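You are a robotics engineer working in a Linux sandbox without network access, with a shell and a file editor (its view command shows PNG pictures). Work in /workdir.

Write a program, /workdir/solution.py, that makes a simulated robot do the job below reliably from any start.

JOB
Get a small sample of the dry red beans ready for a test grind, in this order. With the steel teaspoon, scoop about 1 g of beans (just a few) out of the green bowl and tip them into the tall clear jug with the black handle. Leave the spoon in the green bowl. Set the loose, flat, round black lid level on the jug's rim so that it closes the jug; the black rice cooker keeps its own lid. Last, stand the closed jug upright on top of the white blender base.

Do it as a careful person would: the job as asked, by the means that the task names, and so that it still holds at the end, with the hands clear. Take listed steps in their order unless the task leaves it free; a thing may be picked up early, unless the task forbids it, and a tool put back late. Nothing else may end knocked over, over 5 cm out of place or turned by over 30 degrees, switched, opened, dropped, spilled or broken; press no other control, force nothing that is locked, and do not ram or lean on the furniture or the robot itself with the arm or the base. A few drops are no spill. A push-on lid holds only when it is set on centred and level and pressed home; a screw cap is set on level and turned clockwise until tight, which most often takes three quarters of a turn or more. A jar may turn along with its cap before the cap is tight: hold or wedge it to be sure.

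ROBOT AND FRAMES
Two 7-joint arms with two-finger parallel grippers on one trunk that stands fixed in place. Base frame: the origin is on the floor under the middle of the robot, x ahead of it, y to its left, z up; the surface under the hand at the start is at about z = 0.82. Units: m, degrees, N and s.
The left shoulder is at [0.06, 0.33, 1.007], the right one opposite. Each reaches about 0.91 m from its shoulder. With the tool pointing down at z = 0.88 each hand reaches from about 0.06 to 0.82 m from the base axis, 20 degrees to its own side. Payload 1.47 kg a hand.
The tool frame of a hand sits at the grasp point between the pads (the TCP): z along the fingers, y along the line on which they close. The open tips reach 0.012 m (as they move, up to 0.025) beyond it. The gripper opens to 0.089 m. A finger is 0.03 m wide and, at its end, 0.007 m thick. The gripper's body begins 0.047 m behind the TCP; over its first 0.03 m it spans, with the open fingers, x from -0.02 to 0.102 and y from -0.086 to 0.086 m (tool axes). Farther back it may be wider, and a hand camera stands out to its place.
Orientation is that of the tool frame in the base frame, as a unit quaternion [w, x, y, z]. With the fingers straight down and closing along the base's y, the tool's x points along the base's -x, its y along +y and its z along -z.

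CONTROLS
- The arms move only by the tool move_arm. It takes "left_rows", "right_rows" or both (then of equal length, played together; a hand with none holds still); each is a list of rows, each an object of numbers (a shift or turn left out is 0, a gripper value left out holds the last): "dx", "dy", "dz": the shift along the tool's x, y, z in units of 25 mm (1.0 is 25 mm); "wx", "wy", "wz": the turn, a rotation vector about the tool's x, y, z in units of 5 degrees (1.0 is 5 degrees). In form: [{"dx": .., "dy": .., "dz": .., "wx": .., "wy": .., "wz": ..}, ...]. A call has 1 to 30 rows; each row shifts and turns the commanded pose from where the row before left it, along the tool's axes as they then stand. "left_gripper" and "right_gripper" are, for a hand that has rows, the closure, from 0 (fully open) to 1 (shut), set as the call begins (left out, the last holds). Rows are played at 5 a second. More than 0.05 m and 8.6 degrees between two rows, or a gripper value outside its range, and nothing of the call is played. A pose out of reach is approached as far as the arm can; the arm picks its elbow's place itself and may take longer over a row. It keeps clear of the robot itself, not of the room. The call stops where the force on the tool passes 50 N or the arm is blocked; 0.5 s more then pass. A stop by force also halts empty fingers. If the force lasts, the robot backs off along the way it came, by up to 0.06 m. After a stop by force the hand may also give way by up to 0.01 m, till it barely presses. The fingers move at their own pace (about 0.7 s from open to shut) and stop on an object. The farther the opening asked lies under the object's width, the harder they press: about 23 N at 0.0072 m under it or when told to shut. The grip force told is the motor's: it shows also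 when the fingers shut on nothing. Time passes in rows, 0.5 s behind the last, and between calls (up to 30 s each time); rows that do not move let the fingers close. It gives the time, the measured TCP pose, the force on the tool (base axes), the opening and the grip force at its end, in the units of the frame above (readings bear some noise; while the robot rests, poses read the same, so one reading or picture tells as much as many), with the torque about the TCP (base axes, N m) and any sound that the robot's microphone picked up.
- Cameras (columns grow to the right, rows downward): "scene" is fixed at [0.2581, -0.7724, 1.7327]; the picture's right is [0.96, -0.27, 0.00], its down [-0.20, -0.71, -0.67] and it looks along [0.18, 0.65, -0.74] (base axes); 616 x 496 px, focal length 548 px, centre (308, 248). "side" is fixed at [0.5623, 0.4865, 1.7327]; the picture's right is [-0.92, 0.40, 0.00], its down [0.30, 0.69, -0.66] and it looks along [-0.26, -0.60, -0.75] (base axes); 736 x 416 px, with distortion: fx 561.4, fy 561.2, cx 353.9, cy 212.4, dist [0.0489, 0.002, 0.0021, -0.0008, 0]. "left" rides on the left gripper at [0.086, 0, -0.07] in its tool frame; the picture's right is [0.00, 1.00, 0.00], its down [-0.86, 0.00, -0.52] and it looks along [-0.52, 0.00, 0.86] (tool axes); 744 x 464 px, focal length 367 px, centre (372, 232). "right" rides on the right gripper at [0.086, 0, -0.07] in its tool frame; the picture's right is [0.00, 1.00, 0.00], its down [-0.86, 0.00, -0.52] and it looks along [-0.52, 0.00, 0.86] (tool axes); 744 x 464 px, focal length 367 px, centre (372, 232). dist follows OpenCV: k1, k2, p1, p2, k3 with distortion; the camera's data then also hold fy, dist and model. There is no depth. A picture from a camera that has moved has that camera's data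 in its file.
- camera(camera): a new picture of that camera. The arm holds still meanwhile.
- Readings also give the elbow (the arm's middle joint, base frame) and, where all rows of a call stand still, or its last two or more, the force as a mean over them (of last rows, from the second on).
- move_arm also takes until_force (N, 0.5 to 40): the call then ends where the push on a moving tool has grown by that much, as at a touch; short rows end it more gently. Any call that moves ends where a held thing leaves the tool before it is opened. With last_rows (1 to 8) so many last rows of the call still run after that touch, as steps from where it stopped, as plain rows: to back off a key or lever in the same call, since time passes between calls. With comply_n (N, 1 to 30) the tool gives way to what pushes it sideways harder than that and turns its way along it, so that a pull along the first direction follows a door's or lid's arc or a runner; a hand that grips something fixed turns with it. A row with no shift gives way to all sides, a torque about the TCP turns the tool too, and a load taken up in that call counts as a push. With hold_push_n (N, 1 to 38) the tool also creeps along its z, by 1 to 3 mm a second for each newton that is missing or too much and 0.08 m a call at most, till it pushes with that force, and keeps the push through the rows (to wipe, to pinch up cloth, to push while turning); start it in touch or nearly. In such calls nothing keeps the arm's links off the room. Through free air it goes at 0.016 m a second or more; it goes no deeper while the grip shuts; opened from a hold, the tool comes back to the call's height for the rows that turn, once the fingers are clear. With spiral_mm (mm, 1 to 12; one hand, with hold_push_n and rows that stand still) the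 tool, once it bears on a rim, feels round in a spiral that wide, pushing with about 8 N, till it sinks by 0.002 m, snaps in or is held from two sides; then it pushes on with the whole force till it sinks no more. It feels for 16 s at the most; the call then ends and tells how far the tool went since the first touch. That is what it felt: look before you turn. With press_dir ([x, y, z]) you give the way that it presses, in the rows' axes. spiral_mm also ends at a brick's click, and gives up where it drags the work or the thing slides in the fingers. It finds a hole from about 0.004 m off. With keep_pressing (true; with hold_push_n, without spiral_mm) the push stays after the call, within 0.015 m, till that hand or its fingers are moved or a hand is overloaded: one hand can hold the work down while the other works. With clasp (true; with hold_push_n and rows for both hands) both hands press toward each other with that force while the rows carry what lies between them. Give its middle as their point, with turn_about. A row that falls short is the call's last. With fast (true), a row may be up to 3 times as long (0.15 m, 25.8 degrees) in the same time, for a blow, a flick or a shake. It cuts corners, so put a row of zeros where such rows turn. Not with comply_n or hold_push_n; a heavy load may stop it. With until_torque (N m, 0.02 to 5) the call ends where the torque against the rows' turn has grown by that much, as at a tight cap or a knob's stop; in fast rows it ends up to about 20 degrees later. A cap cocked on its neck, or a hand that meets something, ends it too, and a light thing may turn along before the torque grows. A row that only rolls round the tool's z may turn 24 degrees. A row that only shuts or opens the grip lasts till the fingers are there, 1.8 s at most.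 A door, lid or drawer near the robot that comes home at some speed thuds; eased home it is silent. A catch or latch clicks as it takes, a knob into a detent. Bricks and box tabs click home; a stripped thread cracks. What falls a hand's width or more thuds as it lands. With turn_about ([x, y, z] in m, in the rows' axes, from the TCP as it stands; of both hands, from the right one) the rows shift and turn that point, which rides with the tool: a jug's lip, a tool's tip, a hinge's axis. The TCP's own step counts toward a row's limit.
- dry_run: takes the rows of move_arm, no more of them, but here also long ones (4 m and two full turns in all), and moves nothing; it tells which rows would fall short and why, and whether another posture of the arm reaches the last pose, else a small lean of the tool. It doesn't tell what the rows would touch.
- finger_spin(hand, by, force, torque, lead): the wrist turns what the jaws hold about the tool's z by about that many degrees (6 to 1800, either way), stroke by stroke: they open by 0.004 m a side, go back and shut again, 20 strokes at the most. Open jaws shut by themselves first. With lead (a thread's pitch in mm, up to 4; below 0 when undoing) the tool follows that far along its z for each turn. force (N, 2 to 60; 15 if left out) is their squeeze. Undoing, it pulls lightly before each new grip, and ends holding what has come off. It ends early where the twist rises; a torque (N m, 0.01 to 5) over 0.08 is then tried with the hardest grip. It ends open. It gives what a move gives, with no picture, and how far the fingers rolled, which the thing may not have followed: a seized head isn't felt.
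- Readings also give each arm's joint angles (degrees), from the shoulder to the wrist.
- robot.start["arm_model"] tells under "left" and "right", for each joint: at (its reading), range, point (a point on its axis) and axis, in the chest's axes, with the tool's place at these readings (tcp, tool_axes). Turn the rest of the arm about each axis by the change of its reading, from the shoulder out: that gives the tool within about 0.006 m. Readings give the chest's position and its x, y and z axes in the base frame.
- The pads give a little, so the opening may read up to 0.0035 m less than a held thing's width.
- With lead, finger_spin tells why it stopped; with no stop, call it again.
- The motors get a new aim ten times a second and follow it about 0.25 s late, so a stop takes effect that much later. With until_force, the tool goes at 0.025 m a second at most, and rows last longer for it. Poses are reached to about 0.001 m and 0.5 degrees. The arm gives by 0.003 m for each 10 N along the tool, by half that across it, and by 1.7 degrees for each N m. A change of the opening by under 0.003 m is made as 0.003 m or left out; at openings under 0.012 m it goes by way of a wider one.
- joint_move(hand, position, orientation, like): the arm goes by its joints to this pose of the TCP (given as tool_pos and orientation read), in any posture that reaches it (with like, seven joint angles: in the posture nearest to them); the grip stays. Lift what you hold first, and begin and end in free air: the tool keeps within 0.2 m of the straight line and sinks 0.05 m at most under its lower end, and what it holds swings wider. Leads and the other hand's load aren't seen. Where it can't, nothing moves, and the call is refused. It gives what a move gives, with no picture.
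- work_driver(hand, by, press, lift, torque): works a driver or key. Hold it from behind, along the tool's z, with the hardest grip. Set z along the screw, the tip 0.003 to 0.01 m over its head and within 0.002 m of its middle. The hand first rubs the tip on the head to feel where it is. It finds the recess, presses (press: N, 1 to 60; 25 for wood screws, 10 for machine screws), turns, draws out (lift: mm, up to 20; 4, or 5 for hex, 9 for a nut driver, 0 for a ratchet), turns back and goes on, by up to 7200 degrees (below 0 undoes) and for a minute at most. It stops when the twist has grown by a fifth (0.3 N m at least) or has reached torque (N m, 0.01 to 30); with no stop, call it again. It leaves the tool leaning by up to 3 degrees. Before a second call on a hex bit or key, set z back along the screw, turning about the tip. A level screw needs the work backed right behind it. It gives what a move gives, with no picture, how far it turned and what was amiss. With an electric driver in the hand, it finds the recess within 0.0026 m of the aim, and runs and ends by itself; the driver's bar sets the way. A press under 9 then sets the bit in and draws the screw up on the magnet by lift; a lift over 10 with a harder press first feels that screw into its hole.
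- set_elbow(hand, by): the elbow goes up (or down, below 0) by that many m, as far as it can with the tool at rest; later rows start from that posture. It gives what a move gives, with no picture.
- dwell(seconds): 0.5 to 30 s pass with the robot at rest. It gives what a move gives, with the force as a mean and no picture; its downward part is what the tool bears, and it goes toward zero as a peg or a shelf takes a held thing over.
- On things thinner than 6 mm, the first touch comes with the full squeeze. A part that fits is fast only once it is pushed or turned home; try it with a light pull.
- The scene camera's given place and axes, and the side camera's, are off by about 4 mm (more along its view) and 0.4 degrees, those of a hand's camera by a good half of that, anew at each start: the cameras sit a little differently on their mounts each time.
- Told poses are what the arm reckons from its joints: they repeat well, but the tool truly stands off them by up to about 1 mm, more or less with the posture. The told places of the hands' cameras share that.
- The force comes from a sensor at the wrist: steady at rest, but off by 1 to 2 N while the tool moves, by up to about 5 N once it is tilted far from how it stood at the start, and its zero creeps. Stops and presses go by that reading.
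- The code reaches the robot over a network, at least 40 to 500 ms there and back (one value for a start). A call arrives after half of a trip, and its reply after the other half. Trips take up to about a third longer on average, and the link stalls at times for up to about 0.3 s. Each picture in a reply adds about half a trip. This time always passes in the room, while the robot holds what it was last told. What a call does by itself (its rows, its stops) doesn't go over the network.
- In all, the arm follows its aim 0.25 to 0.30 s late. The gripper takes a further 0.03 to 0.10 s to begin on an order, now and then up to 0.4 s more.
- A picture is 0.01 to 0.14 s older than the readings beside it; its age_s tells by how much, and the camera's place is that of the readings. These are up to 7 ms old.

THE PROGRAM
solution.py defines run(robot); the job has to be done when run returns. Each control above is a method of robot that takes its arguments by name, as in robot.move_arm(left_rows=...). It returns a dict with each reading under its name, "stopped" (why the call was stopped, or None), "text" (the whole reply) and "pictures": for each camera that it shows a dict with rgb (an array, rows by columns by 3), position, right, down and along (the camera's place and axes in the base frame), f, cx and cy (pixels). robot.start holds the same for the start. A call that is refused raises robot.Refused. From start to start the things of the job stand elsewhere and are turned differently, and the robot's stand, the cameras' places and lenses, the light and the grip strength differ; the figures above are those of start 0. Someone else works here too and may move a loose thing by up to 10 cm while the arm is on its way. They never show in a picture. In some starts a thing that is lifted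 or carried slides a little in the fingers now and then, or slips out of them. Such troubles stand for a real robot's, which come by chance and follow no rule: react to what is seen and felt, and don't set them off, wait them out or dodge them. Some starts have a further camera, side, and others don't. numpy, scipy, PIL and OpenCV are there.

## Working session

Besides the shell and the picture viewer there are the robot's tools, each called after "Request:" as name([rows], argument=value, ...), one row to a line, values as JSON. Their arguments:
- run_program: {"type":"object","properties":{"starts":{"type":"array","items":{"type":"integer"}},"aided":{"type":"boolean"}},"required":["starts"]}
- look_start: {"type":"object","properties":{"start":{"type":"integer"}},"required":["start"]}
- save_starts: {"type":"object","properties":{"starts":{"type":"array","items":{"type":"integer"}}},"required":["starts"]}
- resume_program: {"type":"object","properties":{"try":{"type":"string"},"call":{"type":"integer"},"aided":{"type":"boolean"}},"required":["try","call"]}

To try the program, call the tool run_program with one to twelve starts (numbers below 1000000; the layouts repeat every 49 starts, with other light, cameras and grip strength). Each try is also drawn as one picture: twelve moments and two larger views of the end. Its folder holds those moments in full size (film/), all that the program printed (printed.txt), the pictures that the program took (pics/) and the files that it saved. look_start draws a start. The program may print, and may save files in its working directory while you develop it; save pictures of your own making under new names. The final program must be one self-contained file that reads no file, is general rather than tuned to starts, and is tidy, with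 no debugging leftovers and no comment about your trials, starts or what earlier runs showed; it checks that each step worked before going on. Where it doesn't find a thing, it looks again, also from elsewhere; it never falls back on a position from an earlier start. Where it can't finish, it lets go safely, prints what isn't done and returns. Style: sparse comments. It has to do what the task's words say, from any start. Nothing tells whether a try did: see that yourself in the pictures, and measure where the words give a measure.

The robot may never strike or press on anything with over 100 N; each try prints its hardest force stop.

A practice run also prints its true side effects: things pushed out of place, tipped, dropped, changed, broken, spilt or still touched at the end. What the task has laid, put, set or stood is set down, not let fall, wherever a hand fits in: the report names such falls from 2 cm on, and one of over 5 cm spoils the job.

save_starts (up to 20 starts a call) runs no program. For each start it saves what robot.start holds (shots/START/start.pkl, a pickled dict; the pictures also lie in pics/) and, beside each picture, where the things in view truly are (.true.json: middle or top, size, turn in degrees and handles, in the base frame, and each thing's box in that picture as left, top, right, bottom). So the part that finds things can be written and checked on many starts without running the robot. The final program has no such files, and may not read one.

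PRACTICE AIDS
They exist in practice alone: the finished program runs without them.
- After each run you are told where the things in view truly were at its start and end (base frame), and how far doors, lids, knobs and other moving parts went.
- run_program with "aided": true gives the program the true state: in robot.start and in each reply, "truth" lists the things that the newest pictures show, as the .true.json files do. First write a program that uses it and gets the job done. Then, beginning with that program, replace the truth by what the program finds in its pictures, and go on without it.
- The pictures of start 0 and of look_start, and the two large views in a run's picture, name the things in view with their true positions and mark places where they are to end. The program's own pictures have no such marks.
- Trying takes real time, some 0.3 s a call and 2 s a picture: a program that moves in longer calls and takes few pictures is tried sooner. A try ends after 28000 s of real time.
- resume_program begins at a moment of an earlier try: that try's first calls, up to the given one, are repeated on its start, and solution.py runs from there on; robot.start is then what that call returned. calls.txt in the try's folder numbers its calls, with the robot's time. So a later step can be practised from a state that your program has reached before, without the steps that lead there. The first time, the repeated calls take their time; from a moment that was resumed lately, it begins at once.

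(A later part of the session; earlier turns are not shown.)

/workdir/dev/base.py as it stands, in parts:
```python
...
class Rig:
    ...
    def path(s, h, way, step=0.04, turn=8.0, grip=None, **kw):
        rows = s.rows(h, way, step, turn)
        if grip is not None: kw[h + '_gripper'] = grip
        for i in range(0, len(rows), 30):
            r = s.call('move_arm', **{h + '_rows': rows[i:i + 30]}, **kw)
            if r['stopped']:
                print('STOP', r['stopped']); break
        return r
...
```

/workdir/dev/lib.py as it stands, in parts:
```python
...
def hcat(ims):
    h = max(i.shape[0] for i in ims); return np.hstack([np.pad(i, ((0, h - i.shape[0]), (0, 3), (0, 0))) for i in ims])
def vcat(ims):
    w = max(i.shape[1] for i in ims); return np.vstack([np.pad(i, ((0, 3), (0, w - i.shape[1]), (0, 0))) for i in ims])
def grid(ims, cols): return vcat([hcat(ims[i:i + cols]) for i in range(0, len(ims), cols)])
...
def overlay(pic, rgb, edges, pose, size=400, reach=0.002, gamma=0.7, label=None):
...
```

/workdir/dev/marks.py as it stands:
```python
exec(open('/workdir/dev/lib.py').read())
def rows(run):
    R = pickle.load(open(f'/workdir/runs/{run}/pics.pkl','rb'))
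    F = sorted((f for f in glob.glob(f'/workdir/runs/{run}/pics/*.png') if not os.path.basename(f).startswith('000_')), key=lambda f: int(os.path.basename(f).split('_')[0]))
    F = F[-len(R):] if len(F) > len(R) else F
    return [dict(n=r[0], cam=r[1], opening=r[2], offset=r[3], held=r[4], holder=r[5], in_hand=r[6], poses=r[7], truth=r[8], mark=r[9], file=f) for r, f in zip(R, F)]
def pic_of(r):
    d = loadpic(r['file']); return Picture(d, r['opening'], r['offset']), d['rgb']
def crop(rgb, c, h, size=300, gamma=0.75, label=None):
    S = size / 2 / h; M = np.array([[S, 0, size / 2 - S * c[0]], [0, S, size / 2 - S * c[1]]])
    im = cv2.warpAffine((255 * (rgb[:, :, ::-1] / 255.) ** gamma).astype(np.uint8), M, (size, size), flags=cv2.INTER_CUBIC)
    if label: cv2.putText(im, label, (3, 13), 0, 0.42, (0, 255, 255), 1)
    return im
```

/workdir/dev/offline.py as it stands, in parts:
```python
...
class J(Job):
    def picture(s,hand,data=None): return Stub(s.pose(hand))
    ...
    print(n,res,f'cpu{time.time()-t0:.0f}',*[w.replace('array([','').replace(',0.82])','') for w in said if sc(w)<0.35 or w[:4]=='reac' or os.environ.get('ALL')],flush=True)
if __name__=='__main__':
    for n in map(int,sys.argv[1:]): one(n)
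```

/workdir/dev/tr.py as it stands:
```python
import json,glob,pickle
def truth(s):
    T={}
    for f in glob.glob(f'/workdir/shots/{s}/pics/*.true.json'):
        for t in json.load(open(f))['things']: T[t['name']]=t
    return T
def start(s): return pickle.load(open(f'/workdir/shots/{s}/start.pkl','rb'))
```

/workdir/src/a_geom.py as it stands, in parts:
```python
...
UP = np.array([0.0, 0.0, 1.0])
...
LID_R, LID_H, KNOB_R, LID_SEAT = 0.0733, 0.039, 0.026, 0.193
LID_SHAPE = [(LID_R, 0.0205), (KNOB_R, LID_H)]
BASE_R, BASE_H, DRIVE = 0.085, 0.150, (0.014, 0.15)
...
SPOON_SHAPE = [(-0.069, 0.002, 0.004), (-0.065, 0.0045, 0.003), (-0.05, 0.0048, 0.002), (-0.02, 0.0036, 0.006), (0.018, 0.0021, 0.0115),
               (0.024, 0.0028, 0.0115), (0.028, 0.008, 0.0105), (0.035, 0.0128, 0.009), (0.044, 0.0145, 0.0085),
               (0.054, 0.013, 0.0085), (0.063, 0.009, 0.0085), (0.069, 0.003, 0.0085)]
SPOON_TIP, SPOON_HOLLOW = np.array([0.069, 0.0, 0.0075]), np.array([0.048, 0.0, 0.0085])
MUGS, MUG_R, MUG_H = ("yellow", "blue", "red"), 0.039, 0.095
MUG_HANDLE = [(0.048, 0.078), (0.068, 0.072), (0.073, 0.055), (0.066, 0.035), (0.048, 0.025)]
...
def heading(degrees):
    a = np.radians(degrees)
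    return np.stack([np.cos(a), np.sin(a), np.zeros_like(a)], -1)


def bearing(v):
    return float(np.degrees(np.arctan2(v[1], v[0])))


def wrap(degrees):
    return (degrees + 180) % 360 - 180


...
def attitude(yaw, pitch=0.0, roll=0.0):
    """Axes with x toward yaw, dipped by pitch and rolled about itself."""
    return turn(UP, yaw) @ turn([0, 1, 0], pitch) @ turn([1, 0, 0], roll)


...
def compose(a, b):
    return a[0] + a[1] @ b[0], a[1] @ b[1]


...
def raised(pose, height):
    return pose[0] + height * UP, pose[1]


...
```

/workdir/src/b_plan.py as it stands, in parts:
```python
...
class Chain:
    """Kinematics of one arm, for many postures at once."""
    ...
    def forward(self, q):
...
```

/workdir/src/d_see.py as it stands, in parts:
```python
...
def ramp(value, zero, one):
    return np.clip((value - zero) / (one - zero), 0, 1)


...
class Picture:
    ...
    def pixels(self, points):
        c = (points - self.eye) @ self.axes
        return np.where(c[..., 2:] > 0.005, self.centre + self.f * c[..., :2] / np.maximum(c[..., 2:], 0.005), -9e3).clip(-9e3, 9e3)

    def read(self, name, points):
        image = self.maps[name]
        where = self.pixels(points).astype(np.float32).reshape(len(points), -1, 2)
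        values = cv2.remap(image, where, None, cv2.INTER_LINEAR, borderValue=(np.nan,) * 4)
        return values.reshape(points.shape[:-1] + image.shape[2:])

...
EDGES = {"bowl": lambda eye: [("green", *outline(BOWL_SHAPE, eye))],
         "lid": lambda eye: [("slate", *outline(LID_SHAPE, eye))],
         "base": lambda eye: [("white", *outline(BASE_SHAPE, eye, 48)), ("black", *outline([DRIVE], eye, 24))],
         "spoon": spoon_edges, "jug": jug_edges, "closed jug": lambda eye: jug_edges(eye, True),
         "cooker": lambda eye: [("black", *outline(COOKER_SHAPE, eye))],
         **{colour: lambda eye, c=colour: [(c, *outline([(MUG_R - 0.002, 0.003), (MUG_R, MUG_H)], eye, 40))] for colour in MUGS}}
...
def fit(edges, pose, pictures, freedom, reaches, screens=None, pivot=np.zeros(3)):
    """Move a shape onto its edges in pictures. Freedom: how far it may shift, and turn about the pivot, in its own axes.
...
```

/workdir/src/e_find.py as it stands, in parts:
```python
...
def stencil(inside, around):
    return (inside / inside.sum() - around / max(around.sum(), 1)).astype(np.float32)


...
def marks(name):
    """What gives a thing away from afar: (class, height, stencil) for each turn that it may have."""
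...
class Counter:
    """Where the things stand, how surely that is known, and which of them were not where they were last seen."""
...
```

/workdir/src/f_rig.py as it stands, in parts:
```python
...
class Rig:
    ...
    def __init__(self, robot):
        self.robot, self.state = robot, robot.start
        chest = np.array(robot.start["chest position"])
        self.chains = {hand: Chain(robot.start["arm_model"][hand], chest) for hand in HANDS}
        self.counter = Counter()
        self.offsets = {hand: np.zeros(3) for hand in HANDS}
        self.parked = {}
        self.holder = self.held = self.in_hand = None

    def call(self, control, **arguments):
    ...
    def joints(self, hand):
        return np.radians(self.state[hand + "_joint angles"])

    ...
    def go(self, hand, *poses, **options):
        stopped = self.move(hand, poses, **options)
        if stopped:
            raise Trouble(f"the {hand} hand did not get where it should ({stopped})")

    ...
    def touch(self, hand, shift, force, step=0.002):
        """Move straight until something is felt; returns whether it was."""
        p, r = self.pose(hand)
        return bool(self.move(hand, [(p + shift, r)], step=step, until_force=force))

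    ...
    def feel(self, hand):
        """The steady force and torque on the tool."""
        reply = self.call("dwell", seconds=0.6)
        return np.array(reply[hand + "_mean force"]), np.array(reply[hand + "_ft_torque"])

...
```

View /workdir/tmp/m.png

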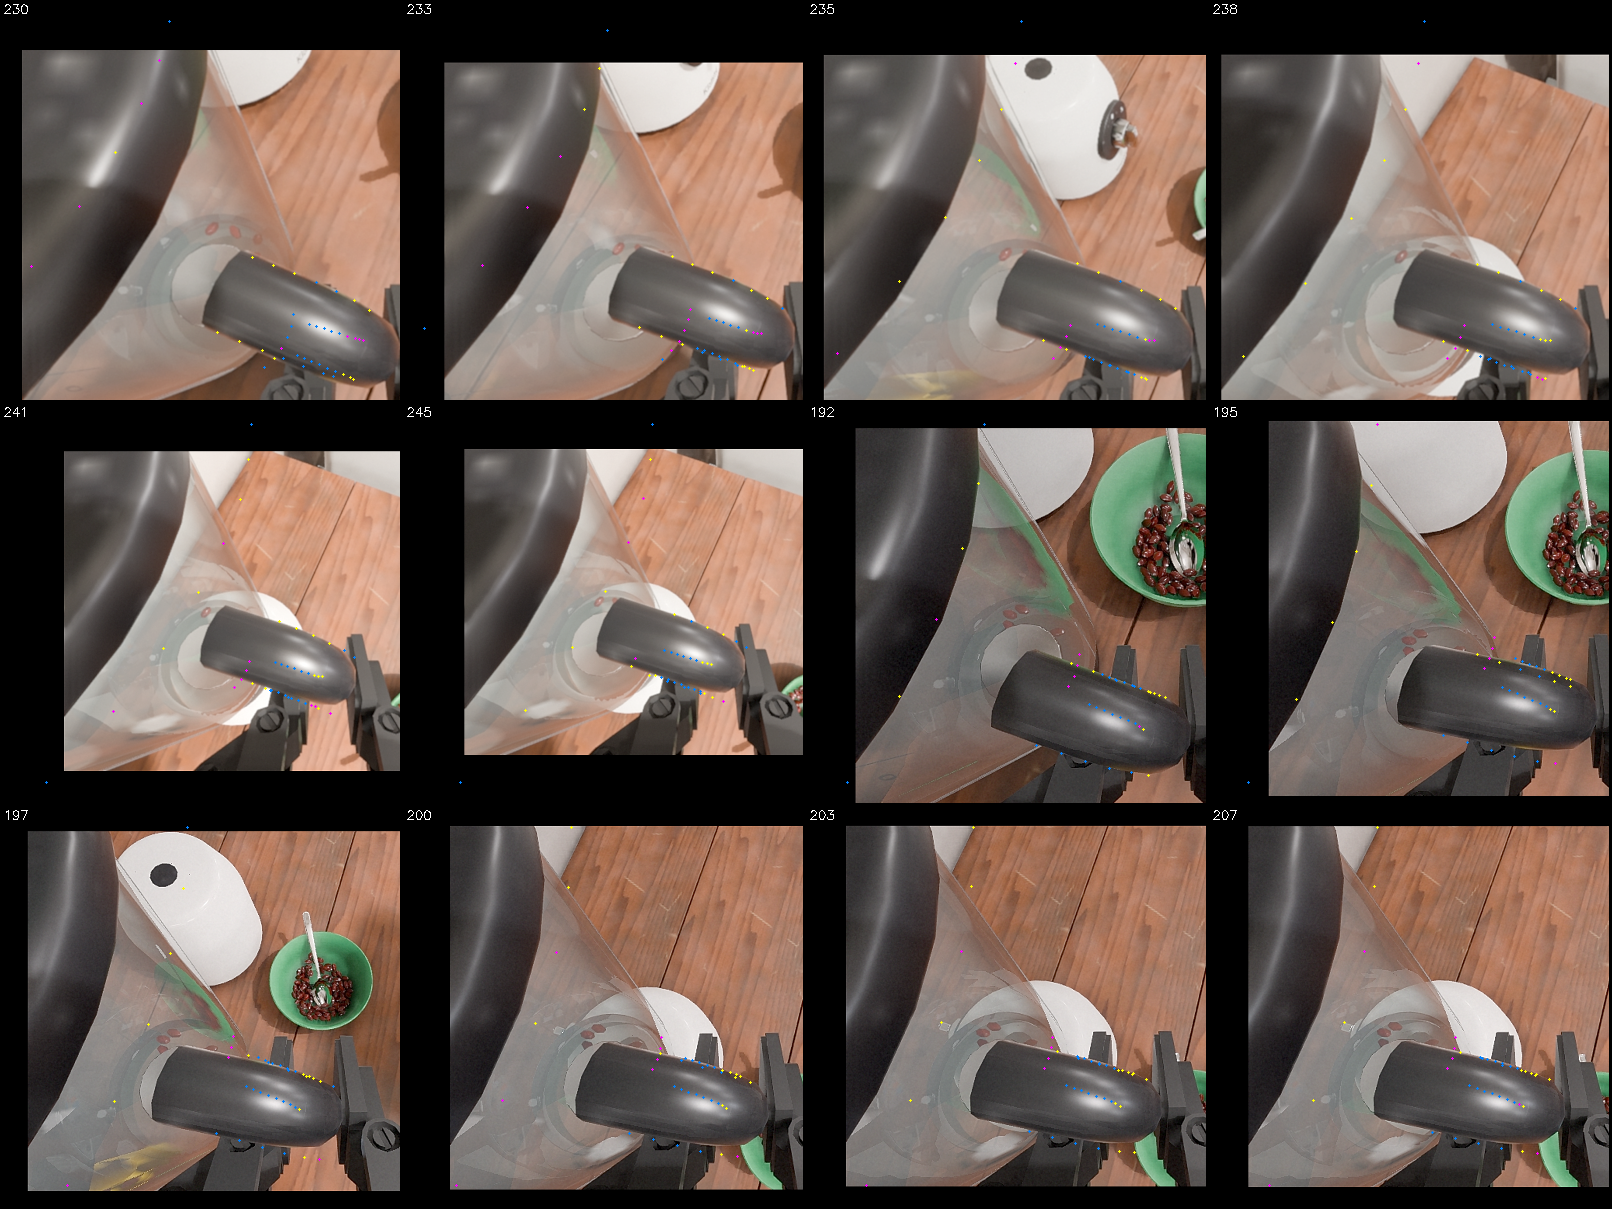

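```bash
cd /workdir && python3 - <<'EOF'
s=open('src/a_geom.py').read()
s=s.replace("LID_SHAPE = [(LID_R, 0.0205), (KNOB_R, LID_H)]","LID_SHAPE = [(LID_R, 0.013), (LID_R, 0.0205), (KNOB_R, LID_H)]")
open('src/a_geom.py','w').write(s)
EOF
cat > tmp/t4.py <<'EOF'
exec(open('/workdir/dev/marks.py').read())
ims=[]
for run in sys.argv[1:]:
    R=rows(run)
    for i,r in enumerate(R):
        if 'closed jug' not in r['poses'] or 'blender jug' not in r['truth']: continue
        p,rgb=pic_of(r); t=r['truth']['blender jug']
        tp=np.array(t['centre'])-0.025*heading(t['yaw'])-0.103*UP, attitude(t['yaw'])
        if np.linalg.norm(p.eye-tp[0])>0.5 and r['n']%2: continue
        c=Counter(); c.poses=dict(r['poses'])
        pose,f,s=fit(EDGES['closed jug'],(tp[0]+[0.003,0.002,0],attitude(t['yaw']+3)),[p],(0.03,0.03,0,0,0,0.3),(0.012,0.007,0.004,0.002,0.001),functools.partial(c.screens,'closed jug'))
        ims.append(overlay(p,rgb,EDGES['closed jug'],pose,size=400,label=f"{r['n']} {f:.2f} {s:.2f} {(1000*(pose[0]-tp[0]))[:2].round(1)} {wrap(bearing(pose[1][:,0])-t['yaw']):.1f}"))
cv2.imwrite('tmp/m.png',grid(ims[:16],4))
EOF
python3 tmp/t4.py 014_start1 014_start3
```

```text
(no output)
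```

View /workdir/tmp/m.png

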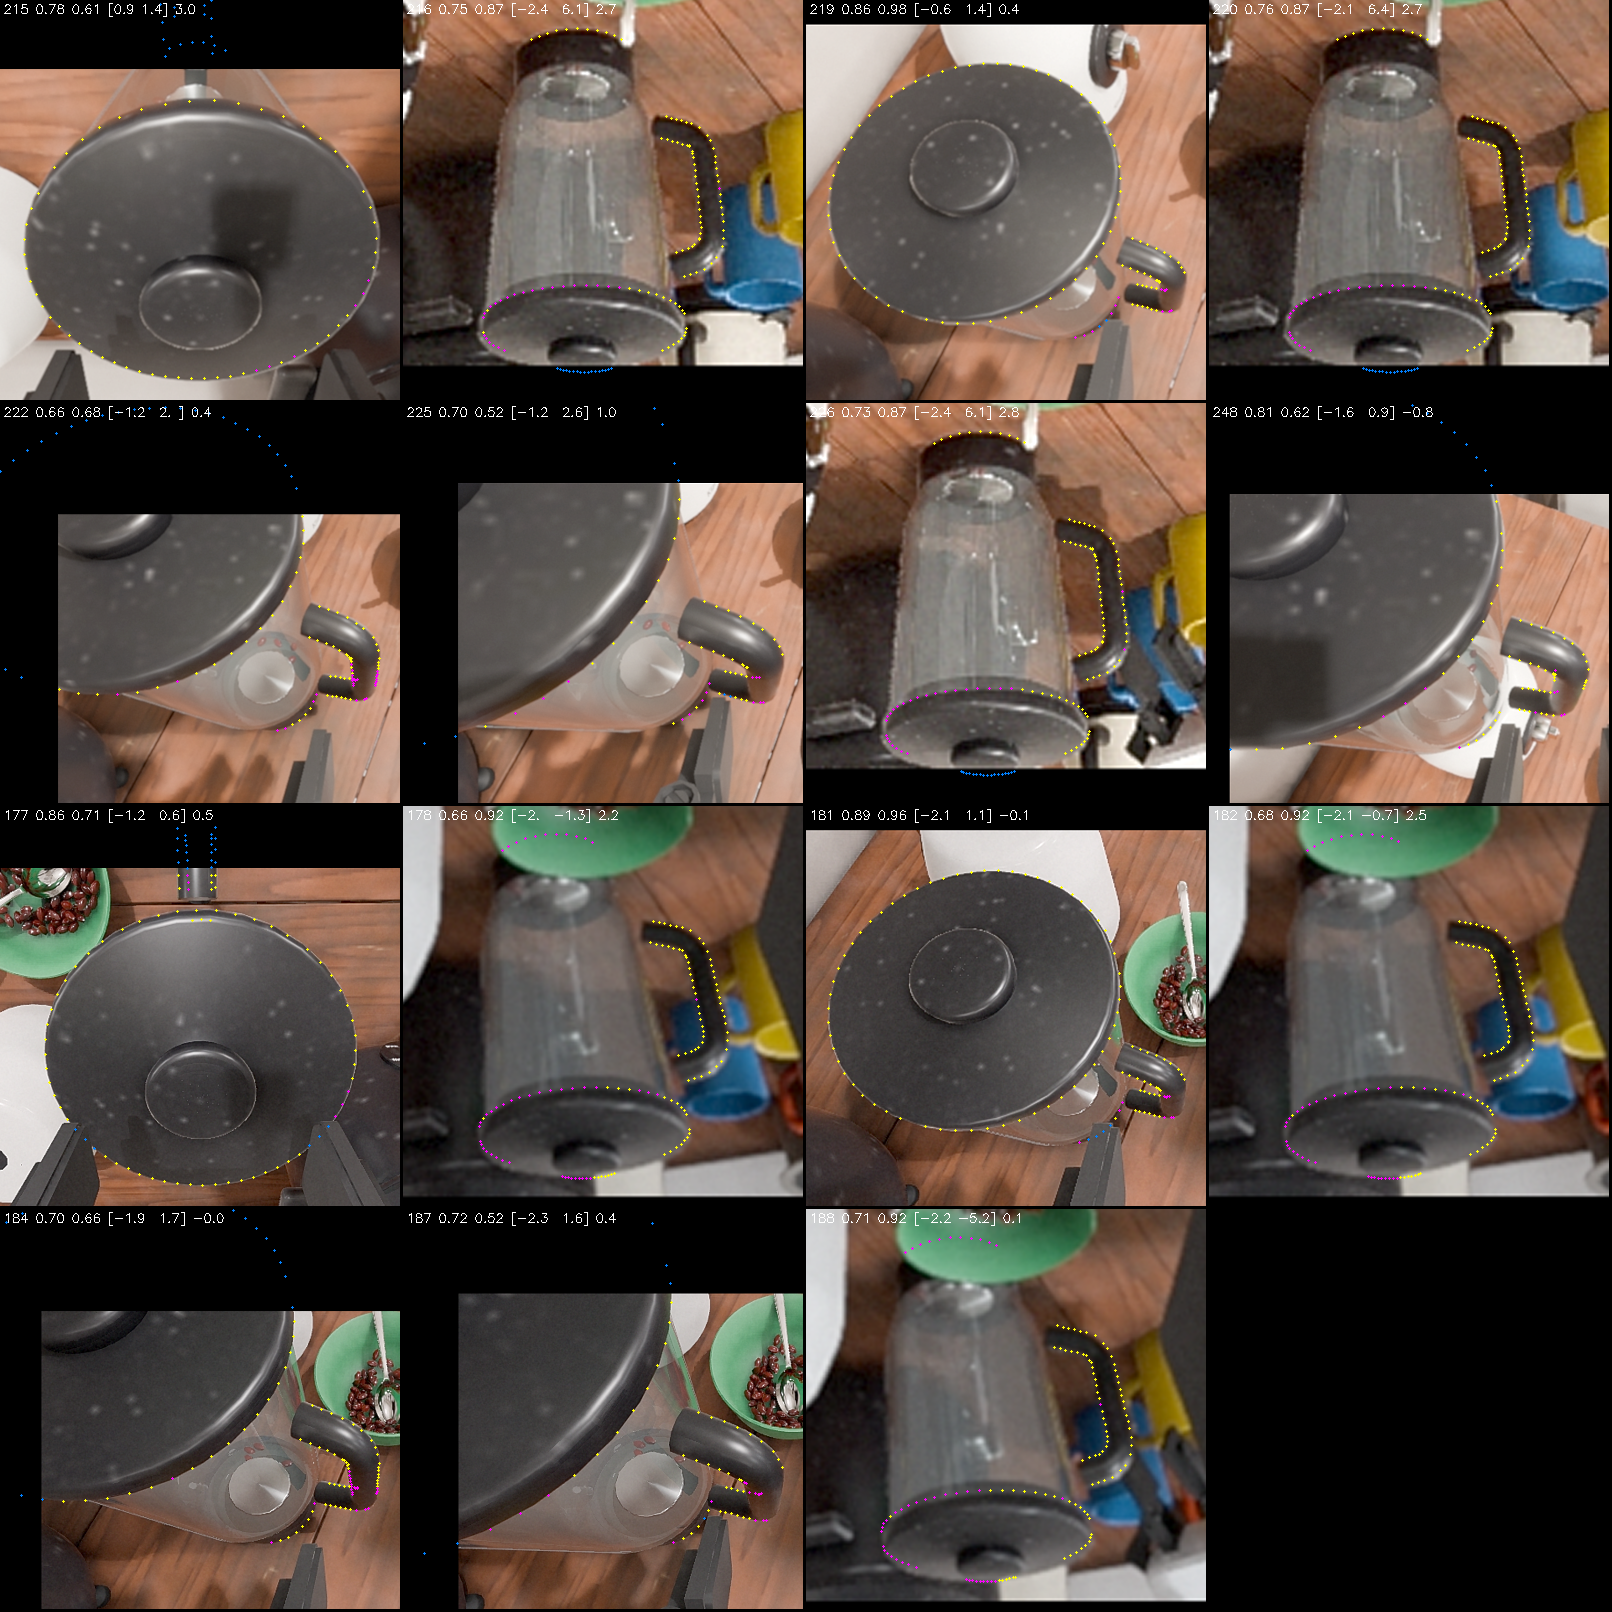

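```bash
cd /workdir && grep -n -E " 41[01]\.[0-9] s" runs/014_start1/calls.txt; cat > tmp/e_lid.py <<'EOF'
class Mini(Rig):
    def __init__(s, robot): s.robot, s.state = robot, robot.start
def LOG(*a): pass
def run(robot):
    j = Mini(robot); h = 'left'; p0, r = j.pose(h); print(p0)
    for off in ((0.002,0),(0.004,0),(0.006,0),(-0.003,0),(-0.005,0),(0,0.003),(0,0.005),(0,-0.004),(0,-0.008),(0.015,0.0)):
        j.go(h, (p0 + [off[0], off[1], -0.003], r), step=0.01)
        f0, t0 = j.feel(h)
        hit = j.touch(h, -0.022 * UP, 3)
        f1, t1 = j.feel(h); z = j.pose(h)[0][2]
        j.go(h, raised(j.pose(h), -0.001)); f2, t2 = j.feel(h)
        a = j.call('camera', camera='right'); t = {x['name']: x for x in a['truth']}
        print(off, hit, round(z, 4), (f1 - f0).round(1), (t1 - t0).round(2), (f2 - f0).round(1), (t2 - t0).round(2), t['blender jug']['centre'], t.get('blender lid', {}).get('tilt'))
        j.go(h, (np.r_[j.pose(h)[0][:2], p0[2]], r), step=0.01)
EOF
cat src/a_geom.py src/b_plan.py src/d_see.py src/e_find.py src/f_rig.py tmp/e_lid.py > solution.py
```

```text
208:208 410.3 s move_arm
209:209 411.8 s dwell
```

Request:
resume_program(try="014_start1", call=208, aided=true)

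```text
start 1: the program ran to its end; ended at 523 s after 80 calls; force stops 0; side effects: blender lid is still touched; picture: runs/015_start1/film.png
truly, at the start (base frame, m): teaspoon middle [0.411, 0.156, 0.827], turned -88.0 degrees; plastic bowl middle [0.434, -0.029, 0.85], turned 154.0 degrees; blender jug middle [0.561, 0.18, 0.923], turned 180.0 degrees; blender lid middle [0.351, -0.253, 0.839], turned -66.0 degrees; blender middle [0.703, -0.034, 0.895], turned -87.0 degrees; plastic mug middle [0.464, 0.396, 0.868], turned 20.0 degrees
truly, at the end (base frame, m): teaspoon middle [0.451, -0.003, 0.864], turned -120.0 degrees; plastic bowl middle [0.435, -0.029, 0.85], turned 154.0 degrees; blender jug middle [0.562, 0.18, 0.923], turned -178.0 degrees; blender lid middle [0.6, 0.181, 1.05], turned -66.0 degrees; blender middle [0.703, -0.034, 0.895], turned -87.0 degrees; blender drive middle [0.703, -0.034, 0.966], turned to -0.0 degrees (shut 0.0, open 180.0); blender speed dial middle [0.61, -0.038, 0.905], turned to 0.0 degrees (shut 0.0, open 120.0); rice cooker lid middle [0.779, 0.4, 1.035], turned -90.0 degrees; rice cooker heat dial middle [0.649, 0.4, 0.872], turned to 210.0 degrees (shut 210.0, open 0.0); plastic mug middle [0.464, 0.396, 0.868], turned 20.0 degrees; rice cooker middle [0.779, 0.4, 0.915], turned -90.0 degrees; plastic mug middle [0.564, 0.526, 0.868], turned 20.0 degrees
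truly, parts that move: blender speed dial turns from 0 (shut) to 120 (open) degrees: 0 at the start, 0 to 0 on the way, 0 at the end; blender drive turns from 0 (shut) to 180 (open) degrees: -0 at the start, -0 to -0 on the way, -0 at the end; rice cooker heat dial turns from 210 (shut) to 0 (open) degrees: 210 at the start, 210 to 210 on the way, 210 at the end
[0.5856 0.1807 1.0834]
(0.002, 0) True 1.0639 [0.1 0.2 1.3] [ 0.03 -0.05 -0.01] [ 0.2 -0.   2.7] [ 0.09 -0.06 -0.01] [0.561, 0.18, 0.923] 0
(0.004, 0) True 1.0641 [-2.  -0.3  0.8] [0.02 0.04 0.01] [-2.  -0.1  2.5] [ 0.09 -0.03  0.  ] [0.561, 0.18, 0.923] 0
(0.006, 0) True 1.0644 [-2.  -0.3  0. ] [-0.03  0.11  0.  ] [-1.9 -0.2  0.2] [-0.04  0.08 -0.01] [0.562, 0.18, 0.923] 0
(-0.003, 0) True 1.0645 [ 1.2 -0.3  1. ] [ 0.04 -0.06  0.  ] [ 1.6 -0.4  2.7] [ 0.08 -0.12  0.  ] [0.561, 0.18, 0.923] 0
(-0.005, 0) True 1.0645 [ 1.1 -0.4  0.4] [-0.01 -0.01 -0.01] [ 1.6 -0.4  2.7] [ 0.01 -0.05 -0.01] [0.56, 0.18, 0.923] 1
(0, 0.003) True 1.0651 [ 0.4 -1.5 -0.4] [-0.01  0.    0.02] [ 0.4 -1.2  0.1] [-0.01 -0.05  0.01] [0.562, 0.18, 0.923] 0
(0, 0.005) True 1.0645 [ 0.3 -1.   0.1] [-0.13  0.02  0.  ] [ 0.7 -1.1  2. ] [-0.11  0.    0.  ] [0.562, 0.18, 0.923] 0
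(0, -0.004) True 1.0643 [0.4 1.2 1.1] [ 0.02 -0.01 -0.02] [0.5 1.2 1. ] [ 0.04 -0.02 -0.01] [0.562, 0.179, 0.923] 0
(0, -0.008) True 1.0759 [0.  0.1 1.2] [-0.04  0.03  0.  ] [0.  0.4 3.3] [-0.13  0.08  0.  ] [0.562, 0.18, 0.923] 0
(0.015, 0.0) True 1.0762 [ 0.  -0.3  1.5] [ 0.08 -0.03  0.01] [ 0.  -0.5  3. ] [ 0.16 -0.07  0.  ] [0.562, 0.18, 0.923] 0
```

```bash
cd /workdir && cat > tmp/e_jm.py <<'EOF'
import pickle
class Mini(Rig):
    def __init__(s, robot): s.robot, s.state = robot, robot.start
def LOG(*a): pass
def run(robot):
    j = Mini(robot); h = 'left'
    ch = Chain(MODEL, np.array(robot.start['chest position']))
    def jm(qd):
        tcp, rot = ch.forward(np.radians(qd)[None])[:2]; x, y, z, w = Rotation.from_matrix(rot[0]).as_quat().tolist()
        try:
            j.call('joint_move', hand=h, position=tcp[0].tolist(), orientation=[w, x, y, z], like=list(map(float, qd)))
            print('ok', np.round(qd), np.degrees(j.joints(h)).round()); return True
        except Trouble as t: print('refused', np.round(qd), t)
    q0 = np.degrees(j.joints(h)); via = np.array([49., -18, 21, 86, 89, -2, 111]); goal = np.array([27., 12, 35, 81, 10, 96, 64])
    if not jm(via):
        for t in (0.5, 0.25, 0.5, 0.75): jm(q0 + t * (via - q0))
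        jm(via + 0.25 * (goal - via))
    jm(goal)
EOF
python3 - <<'EOF'
import sys; sys.path.insert(0,'/workdir/dev')
from tr import start
open('/workdir/tmp/model.py','w').write('MODEL = '+repr(start(4)['arm_model']['left'])+'\n')
EOF
cat src/a_geom.py src/b_plan.py src/d_see.py src/e_find.py src/f_rig.py tmp/model.py tmp/e_jm.py > solution.py
```

```text
(no output)
```

Request:
resume_program(try="014_start4", call=29)

```text
start 4: the program ran to its end; ended at 51 s after 7 calls; force stops 0; side effects: teaspoon is still touched; picture: runs/016_start4/film.png
truly, at the start (base frame, m): teaspoon middle [0.225, 0.178, 0.827], turned -102.0 degrees; plastic bowl middle [0.32, -0.115, 0.85], turned -52.0 degrees; blender jug middle [0.412, 0.13, 0.923], turned 180.0 degrees; blender lid middle [0.386, -0.389, 0.839], turned -85.0 degrees; blender middle [0.718, -0.161, 0.895], turned 99.0 degrees
truly, at the end (base frame, m): teaspoon middle [0.354, 0.001, 1.54], turned -90.0 degrees; plastic bowl middle [0.32, -0.115, 0.85], turned -52.0 degrees; blender jug middle [0.412, 0.13, 0.923], turned 180.0 degrees; blender lid middle [0.386, -0.389, 0.839], turned -85.0 degrees; blender middle [0.718, -0.161, 0.895], turned 99.0 degrees; left food cupboard door middle [0.557, -0.001, 1.694], turned to 0.0 degrees (shut 0.0, open 108.0); right food cupboard door middle [0.557, -0.3, 1.694], turned to 0.0 degrees (shut 0.0, open 108.0)
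truly, parts that move: rice cooker heat dial turns from 210 (shut) to 0 (open) degrees: 210 at the start, 210 to 210 on the way, 210 at the end; left food cupboard door turns from 0 (shut) to 108 (open) degrees: 0 at the start, 0 to 0 on the way, 0 at the end; right food cupboard door turns from 0 (shut) to 108 (open) degrees: 0 at the start, 0 to 0 on the way, 0 at the end
refused [ 49. -18.  21.  86.  89.  -2. 111.] joint_move was refused (it found no way there; nothing moved)
ok [ 73. -39.  -9. 106. 126. -41. 128.] [ 73. -39.  -9. 106. 126. -40. 128.]
ok [ 86. -49. -24. 116. 145. -60. 137.] [ 83. -48. -24. 116. 147. -59. 134.]
ok [ 73. -39.  -9. 106. 126. -41. 128.] [ 73. -39.  -9. 106. 126. -41. 128.]
ok [ 61. -28.   6.  96. 108. -21. 120.] [ 60. -29.   6.  96. 108. -21. 119.]
refused [ 44. -10.  24.  85.  69.  22.  99.] joint_move was refused (it found no way there; nothing moved)
refused [27. 12. 35. 81. 10. 96. 64.] joint_move was refused (it found no way there; nothing moved)
```

```bash
cd /workdir && grep -E " joint |best" runs/014_start4/log.txt | sed -e 's/w=.*q=/q=/' | cut -c1-200; grep -h " joint l" runs/014_start[136]/log.txt | sed -e 's/w=.*q=/q=/' | cut -c1-200; python3 - <<'EOF'
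exec(open('/workdir/dev/lib.py').read())
s=start(4); ch=Chain(s['arm_model']['left'],np.array(s['chest position']))
for q in ([60,-29,6,96,108,-21,119],[49,-18,21,86,89,-2,111],[44,-10,24,85,69,22,99],[27,12,35,81,10,96,64]):
    p,r,pts,_=ch.forward(np.radians([q])); print(q,p[0],r[0][:,2],'elbow',pts[0,3],'wrist',pts[0,4])
EOF
```

```text
  [1] 5.2 joint l n=0  p=[0.2699, 0.4795, 1.2198] z=[0.1, -0.18, -0.98] q=[-46, -31, 0, 103, 12, 112, 75] like_err=1  
  [2] 10.1 joint r n=0  p=[0.2696, -0.48, 1.2205] z=[0.09, 0.19, -0.98] q=[-45, -31, -2, 103, 11, 112, 76] like_err=2  
   best scoop and tip the beans (0, (0, 35, 85)) 0.7
   best take the spoon for scooping ('left', 30, 30) 0.51
  [6] 21.3 joint l n=0  p=[0.4025, 0.3578, 1.5816] z=[0.74, -0.44, 0.51] q=[45, -52, -20, 109, 82, 6, 119] like_err=2  
  [7] 23.9 joint l n=0  p=[0.2325, 0.2254, 1.0902] z=[-0.1, -0.49, -0.87] q=[98, -60, -38, 127, 163, -80, 146] like_err=5  
   best scoop and tip the beans (0, (0, 35, 85)) 0.69
   best scoop and tip the beans (0, (0, 35, 85)) 0.69
   best scoop and tip the beans (0, (0, 35, 85)) 0.69
   best scoop and tip the beans (0, (0, 35, 85)) 0.69
  [1] 5.3 joint l n=0  p=[0.2694, 0.4803, 1.2205] z=[0.1, -0.19, -0.98] q=[-46, -31, -1, 103, 12, 112, 75] like_err=2  
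  [45] 83.1 joint l n=0  p=[0.3786, 0.2268, 1.0904] z=[-0.01, -0.42, -0.91] q=[81, -62, -48, 129, -24, 82, -45] like_err=2  
  [68] 117.8 joint l n=0  p=[0.3856, -0.0259, 1.1111] z=[-0.41, 0.01, -0.91] q=[39, 19, 1, 68, 16, 111, 43] like_err=1  
  [95] 168.3 joint l n=0  p=[0.3919, -0.0043, 1.1116] z=[-0.36, 0.21, -0.91] q=[19, 29, 38, 58, -7, 121, 24] like_err=2  
  [112] 210.1 joint l n=0  p=[0.4096, 0.0126, 1.1111] z=[-0.22, 0.4, -0.89] q=[69, 31, -39, 56, 6, 123, -28] like_err=4  
  [129] 252.0 joint l n=0  p=[0.4342, 0.018, 1.1111] z=[0.01, 0.49, -0.87] q=[37, 24, 20, 63, -27, 117, -41] like_err=1  
  [173] 343.8 joint l n=0  p=[0.4585, 0.0102, 1.1089] z=[0.26, 0.5, -0.82] q=[50, 17, 5, 76, -33, 102, -67] like_err=2  
  [1] 5.3 joint l n=0  p=[0.2705, 0.48, 1.2202] z=[0.1, -0.19, -0.98] q=[-46, -31, -1, 103, 12, 112, 76] like_err=1  
  [6] 31.9 joint l n=0  p=[0.2462, 0.1583, 1.09] z=[-0.21, -0.01, -0.98] q=[114, -62, -41, 125, -25, 107, -93] like_err=3  
  [26] 66.5 joint l n=0  p=[0.4141, -0.0045, 1.1057] z=[0.27, -0.51, -0.81] q=[-18, -33, 45, 126, 52, 57, 125] like_err=2  
  [53] 116.9 joint l n=0  p=[0.4957, -0.0974, 1.1622] z=[0.86, -0.08, -0.5] q=[-36, 5, 94, 106, -68, 52, 137] like_err=1  
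  [54] 120.1 joint l n=0  p=[0.4127, -0.0062, 1.1064] z=[0.25, -0.49, -0.84] q=[60, -22, -18, 128, 7, 42, 157] like_err=2  
  [107] 268.0 joint l n=0  p=[0.4122, -0.0076, 1.107] z=[0.26, -0.42, -0.87] q=[-24, -34, 50, 121, 47, 62, 130] like_err=1  
  [134] 310.4 joint l n=0  p=[0.4678, 0.0407, 1.1316] z=[0.5, 0.06, -0.86] q=[-21, -23, 54, 112, -2, 58, 148] like_err=1  
  [135] 311.9 joint l n=0  p=[0.4113, -0.0063, 1.1068] z=[0.25, -0.37, -0.89] q=[6, -21, 30, 121, 24, 54, 147] like_err=1  
  [151] 345.0 joint l n=0  p=[0.2584, -0.1714, 1.0904] z=[0.0, 0.0, -1.0] q=[61, 13, 9, 81, -2, 86, -110] like_err=5  
  [1] 5.3 joint l n=0  p=[0.2701, 0.4797, 1.2201] z=[0.1, -0.19, -0.98] q=[-45, -31, -1, 103, 12, 112, 75] like_err=2  
  [12] 35.0 joint l n=0  p=[0.2999, 0.12, 1.22] z=[-0.21, -0.0, -0.98] q=[37, -15, -1, 88, 7, 116, -142] like_err=2  
  [14] 40.6 joint l n=0  p=[0.2698, 0.4802, 1.2199] z=[0.1, -0.19, -0.98] q=[-46, -31, -1, 103, 12, 112, 75] like_err=1  
  [19] 57.9 joint l n=0  p=[0.2199, -0.0502, 1.2199] z=[-0.21, 0.0, -0.98] q=[58, 0, 2, 74, 11, 112, -116] like_err=8  
  [21] 62.9 joint l n=0  p=[0.2694, 0.4801, 1.2201] z=[0.1, -0.18, -0.98] q=[-46, -32, -1, 103, 12, 112, 75] like_err=2  
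  [27] 81.0 joint l n=0  p=[0.4198, 0.25, 1.2201] z=[-0.21, -0.0, -0.98] q=[120, -37, -65, 73, -29, 128, -135] like_err=1  
  [33] 88.8 joint l n=0  p=[0.2703, 0.48, 1.22] z=[0.09, -0.18, -0.98] q=[-46, -31, -1, 103, 12, 112, 75] like_err=1  
  [38] 104.9 joint l n=0  p=[0.2196, -0.0503, 1.22] z=[-0.21, 0.0, -0.98] q=[54, 0, 6, 74, 11, 112, -116] like_err=12  
  [40] 110.0 joint l n=0  p=[0.2694, 0.4801, 1.22] z=[0.1, -0.18, -0.98] q=[-45, -32, -1, 103, 12, 112, 76] like_err=2  
  [46] 127.8 joint l n=0  p=[0.4202, 0.25, 1.2203] z=[-0.21, -0.0, -0.98] q=[121, -37, -65, 73, -28, 128, -135] like_err=1  
  [52] 135.9 joint l n=0  p=[0.2699, 0.4798, 1.2201] z=[0.1, -0.19, -0.98] q=[-47, -31, -1, 103, 12, 112, 75] like_err=1  
  [57] 152.1 joint l n=0  p=[0.2198, -0.0502, 1.2198] z=[-0.21, 0.0, -0.98] q=[56, 0, 5, 74, 11, 111, -116] like_err=11  
  [59] 157.3 joint l n=0  p=[0.2698, 0.4799, 1.2205] z=[0.1, -0.18, -0.98] q=[-46, -31, -1, 103, 12, 112, 75] like_err=2  
  [65] 175.2 joint l n=0  p=[0.4199, 0.2498, 1.2198] z=[-0.21, 0.0, -0.98] q=[120, -37, -64, 73, -29, 128, -134] like_err=1  
[60, -29, 6, 96, 108, -21, 119] [0.3396 0.0225 1.5339] [ 0.6753 -0.6833  0.2776] elbow [0.0072 0.4107 1.2887] wrist [0.1172 0.1471 1.4929]
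[49, -18, 21, 86, 89, -2, 111] [ 0.2522 -0.1158  1.5911] [ 0.3293 -0.8736  0.3583] elbow [0.0171 0.3508 1.3009] wrist [0.1015 0.07   1.4941]
[44, -10, 24, 85, 69, 22, 99] [ 0.2243 -0.2185  1.516 ] [ 0.025  -0.9971  0.0716] elbow [0.0427 0.3172 1.304 ] wrist [0.1512 0.0232 1.4624]
[27, 12, 35, 81, 10, 96, 64] [ 0.2678 -0.1168  1.1133] [-0.3102 -0.033  -0.9501] elbow [0.1383 0.2564 1.2847] wrist [ 0.3102 -0.0412  1.3565]
```

View /workdir/runs/016_start4/film.png

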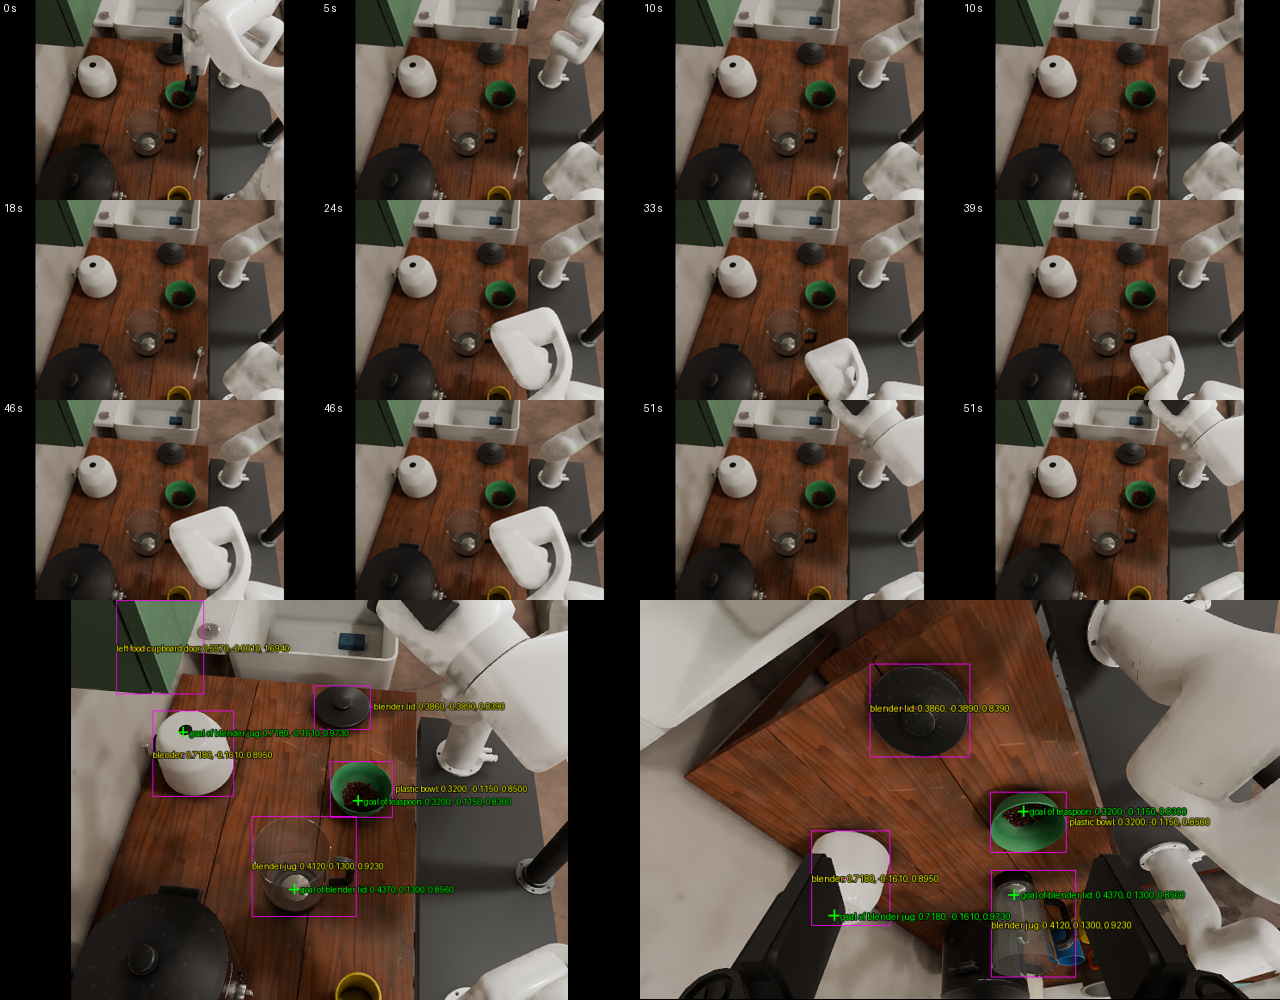

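```bash
cd /workdir && cat >> src/d_see.py <<'EOF'


def bean_stencils(cell):
    span = np.arange(-16, 17) * cell
    plane = np.stack(np.meshgrid(span, span, indexing="ij"), -1)
    return [(np.linalg.norm(plane @ attitude(yaw)[:2, :2] / BEAN * 2, axis=2) < 1).astype(np.float32) for yaw in range(0, 180, 15)]


def beans_in_spoon(picture, spoon):
    """Count beans by covering what has their colour; their images in the steel are a much deeper red."""
    cell = 0.0004
    plane = np.stack(np.meshgrid(np.arange(0.018, 0.078, cell), np.arange(-0.02, 0.02, cell), [0.006], indexing="ij"), -1)[:, :, 0]
    r, g, b = np.moveaxis(np.nan_to_num(picture.read("rgb", spoon[0] + plane @ spoon[1].T)), 2, 0)
    x, half, _ = np.array(SPOON_SHAPE).T
    inside = np.abs(plane[..., 1]) < np.interp(plane[..., 0], x, half, right=0)
    warm = (r - g) / (r + g + 0.1)
    left = (inside * ramp(warm, 0.1, 0.2) * ramp(warm, 0.6, 0.5) * ramp((g - b) / (r - b + 0.02), 0.42, 0.3)).astype(np.float32)
    stencils, count = bean_stencils(cell), 0
    BEANMAP(left, np.dstack([r, g, b]))  #DEV
    while True:
        cover = np.array([cv2.filter2D(left, -1, stencil / stencil.sum()) for stencil in stencils])
        which, row, column = np.unravel_index(cover.argmax(), cover.shape)
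        BEANMAP(cover.max(), (which, row, column))  #DEV
        if cover.max() < 0.55:
            return count
        spot = np.zeros_like(left)
        spot[row, column] = 1
        left *= cv2.filter2D(spot, -1, stencils[which]) < 0.5
        count += 1
EOF
sed -i 's/^MUGS, MUG_R/BEAN = np.array([0.012, 0.0066])\nMUGS, MUG_R/' src/a_geom.py
echo 'def BEANMAP(*a): pass' | tee -a dev/log2.py >> dev/lib.py
cat > dev/beans.py <<'EOF'
exec(open('/workdir/dev/marks.py').read())
got=[]
def BEANMAP(*a): got.append(a)
def tile(r,run):
    got.clear(); p,rgb=pic_of(r); n=beans_in_spoon(p,compose(p.tool,r['in_hand']))
    left,im=got[0]; return n,[round(float(g[0]),2) for g in got[1:]],im,[g[1] for g in got[1:-1]]
def draw(n,covers,im,spots,label,S=1.4):
    im=(255*np.clip(im[:,:,::-1]*0.55,0,1)**0.8).astype(np.uint8); im=cv2.resize(im,None,fx=S,fy=S,interpolation=cv2.INTER_CUBIC)
    for w,row,col in spots: cv2.circle(im,(int(col*S),int(row*S)),2,(255,255,0),-1)
    im=im[::-1].copy(); cv2.putText(im,label,(2,11),0,0.38,(0,255,255),1); cv2.putText(im,f'{n}: '+' '.join(f'{c*100:.0f}' for c in covers[-2:]),(2,im.shape[0]-4),0,0.45,(0,255,255),1)
    return im
if __name__=='__main__':
    ims=[]
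    for run in sys.argv[1:]:
        for r in rows(run):
            if r['mark'] in os.environ.get('MARKS','count over').split() and r['held']=='spoon' and r['cam']==r['holder']:
                t=tile(r,run)
                if t[0] or t[1][-1]>0.25 or os.environ.get('ALL'): ims.append(draw(*t,f"{run.split('start')[1]} {r['n']} {r['mark'][:2]}"))
    print(len(ims))
    for k in range(0,len(ims),60): cv2.imwrite(f'tmp/b{k//60}.png',grid(ims[k:k+60],12))
EOF
sed -i "s/        ims.append(draw/        ims.append(draw/; s/if r\['mark'\] in os/if (r['mark'] or '') in os/" dev/beans.py; ALL=1 MARKS="raw count over tipped" python3 dev/beans.py 014_start1 014_start3
```

```text
28
```

View /workdir/tmp/b0.png

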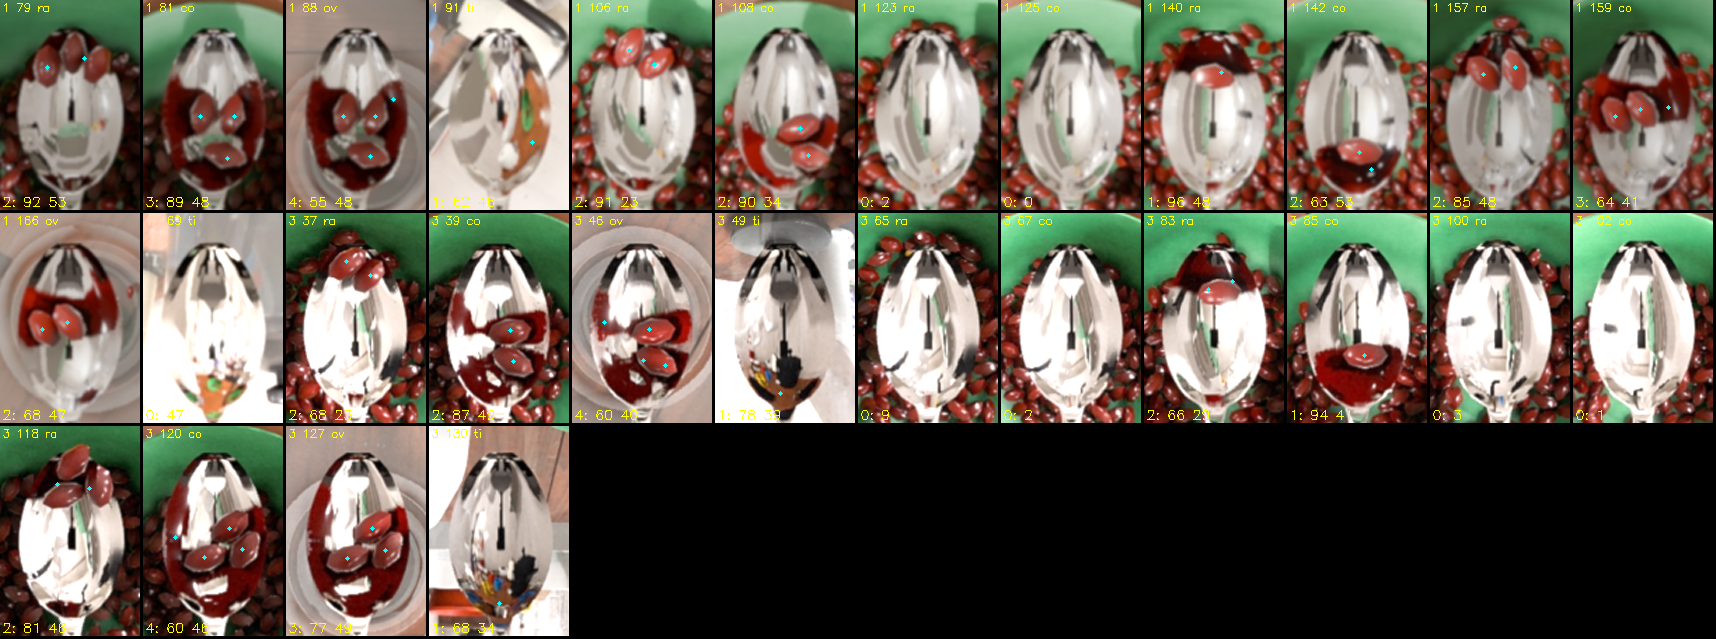

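```bash
cd /workdir && cat > tmp/t6.py <<'EOF'
exec(open('/workdir/dev/marks.py').read())
ims=[]
for run in sys.argv[1:]:
  for r in rows(run):
    if r['mark'] in ('count','over') and r['n'] in (81,88,108,142,159,39,46,85,120):
        p,rgb=pic_of(r); spoon=compose(p.tool,r['in_hand']); cell=0.0004
        plane = np.stack(np.meshgrid(np.arange(0.018, 0.078, cell), np.arange(-0.02, 0.02, cell), [0.006], indexing="ij"), -1)[:, :, 0]
        uv=p.pixels(spoon[0]+plane@spoon[1].T).astype(np.float32); im=cv2.remap(cv2.GaussianBlur(rgb.astype(np.float32),(0,0),0.7),uv,None,cv2.INTER_LINEAR)
        R,G,B=np.moveaxis(im,2,0); x,half,_=np.array(SPOON_SHAPE).T
        inside=np.abs(plane[...,1])<np.interp(plane[...,0],x,half,right=0)
        steel=np.percentile(G[inside],90)
        col=lambda a:cv2.applyColorMap((np.clip(a,0,1)*255).astype(np.uint8),cv2.COLORMAP_TURBO)
        t=vcat([im[:,:,::-1].astype(np.uint8),col((R-G)/(R+G+5)),col(G/steel*2),col((R-G)/steel*2)])
        t=cv2.resize(t,None,fx=1.6,fy=1.6); cv2.putText(t,f'{steel:.0f}',(2,12),0,0.5,(0,255,255),1); ims.append(t)
bar=cv2.applyColorMap(np.tile(np.linspace(255,0,900).astype(np.uint8)[:,None],(1,30)),cv2.COLORMAP_TURBO)
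cv2.imwrite('tmp/m.png',hcat(ims+[bar]))
EOF
python3 tmp/t6.py 014_start1 014_start3
```

```text
(no output)
```

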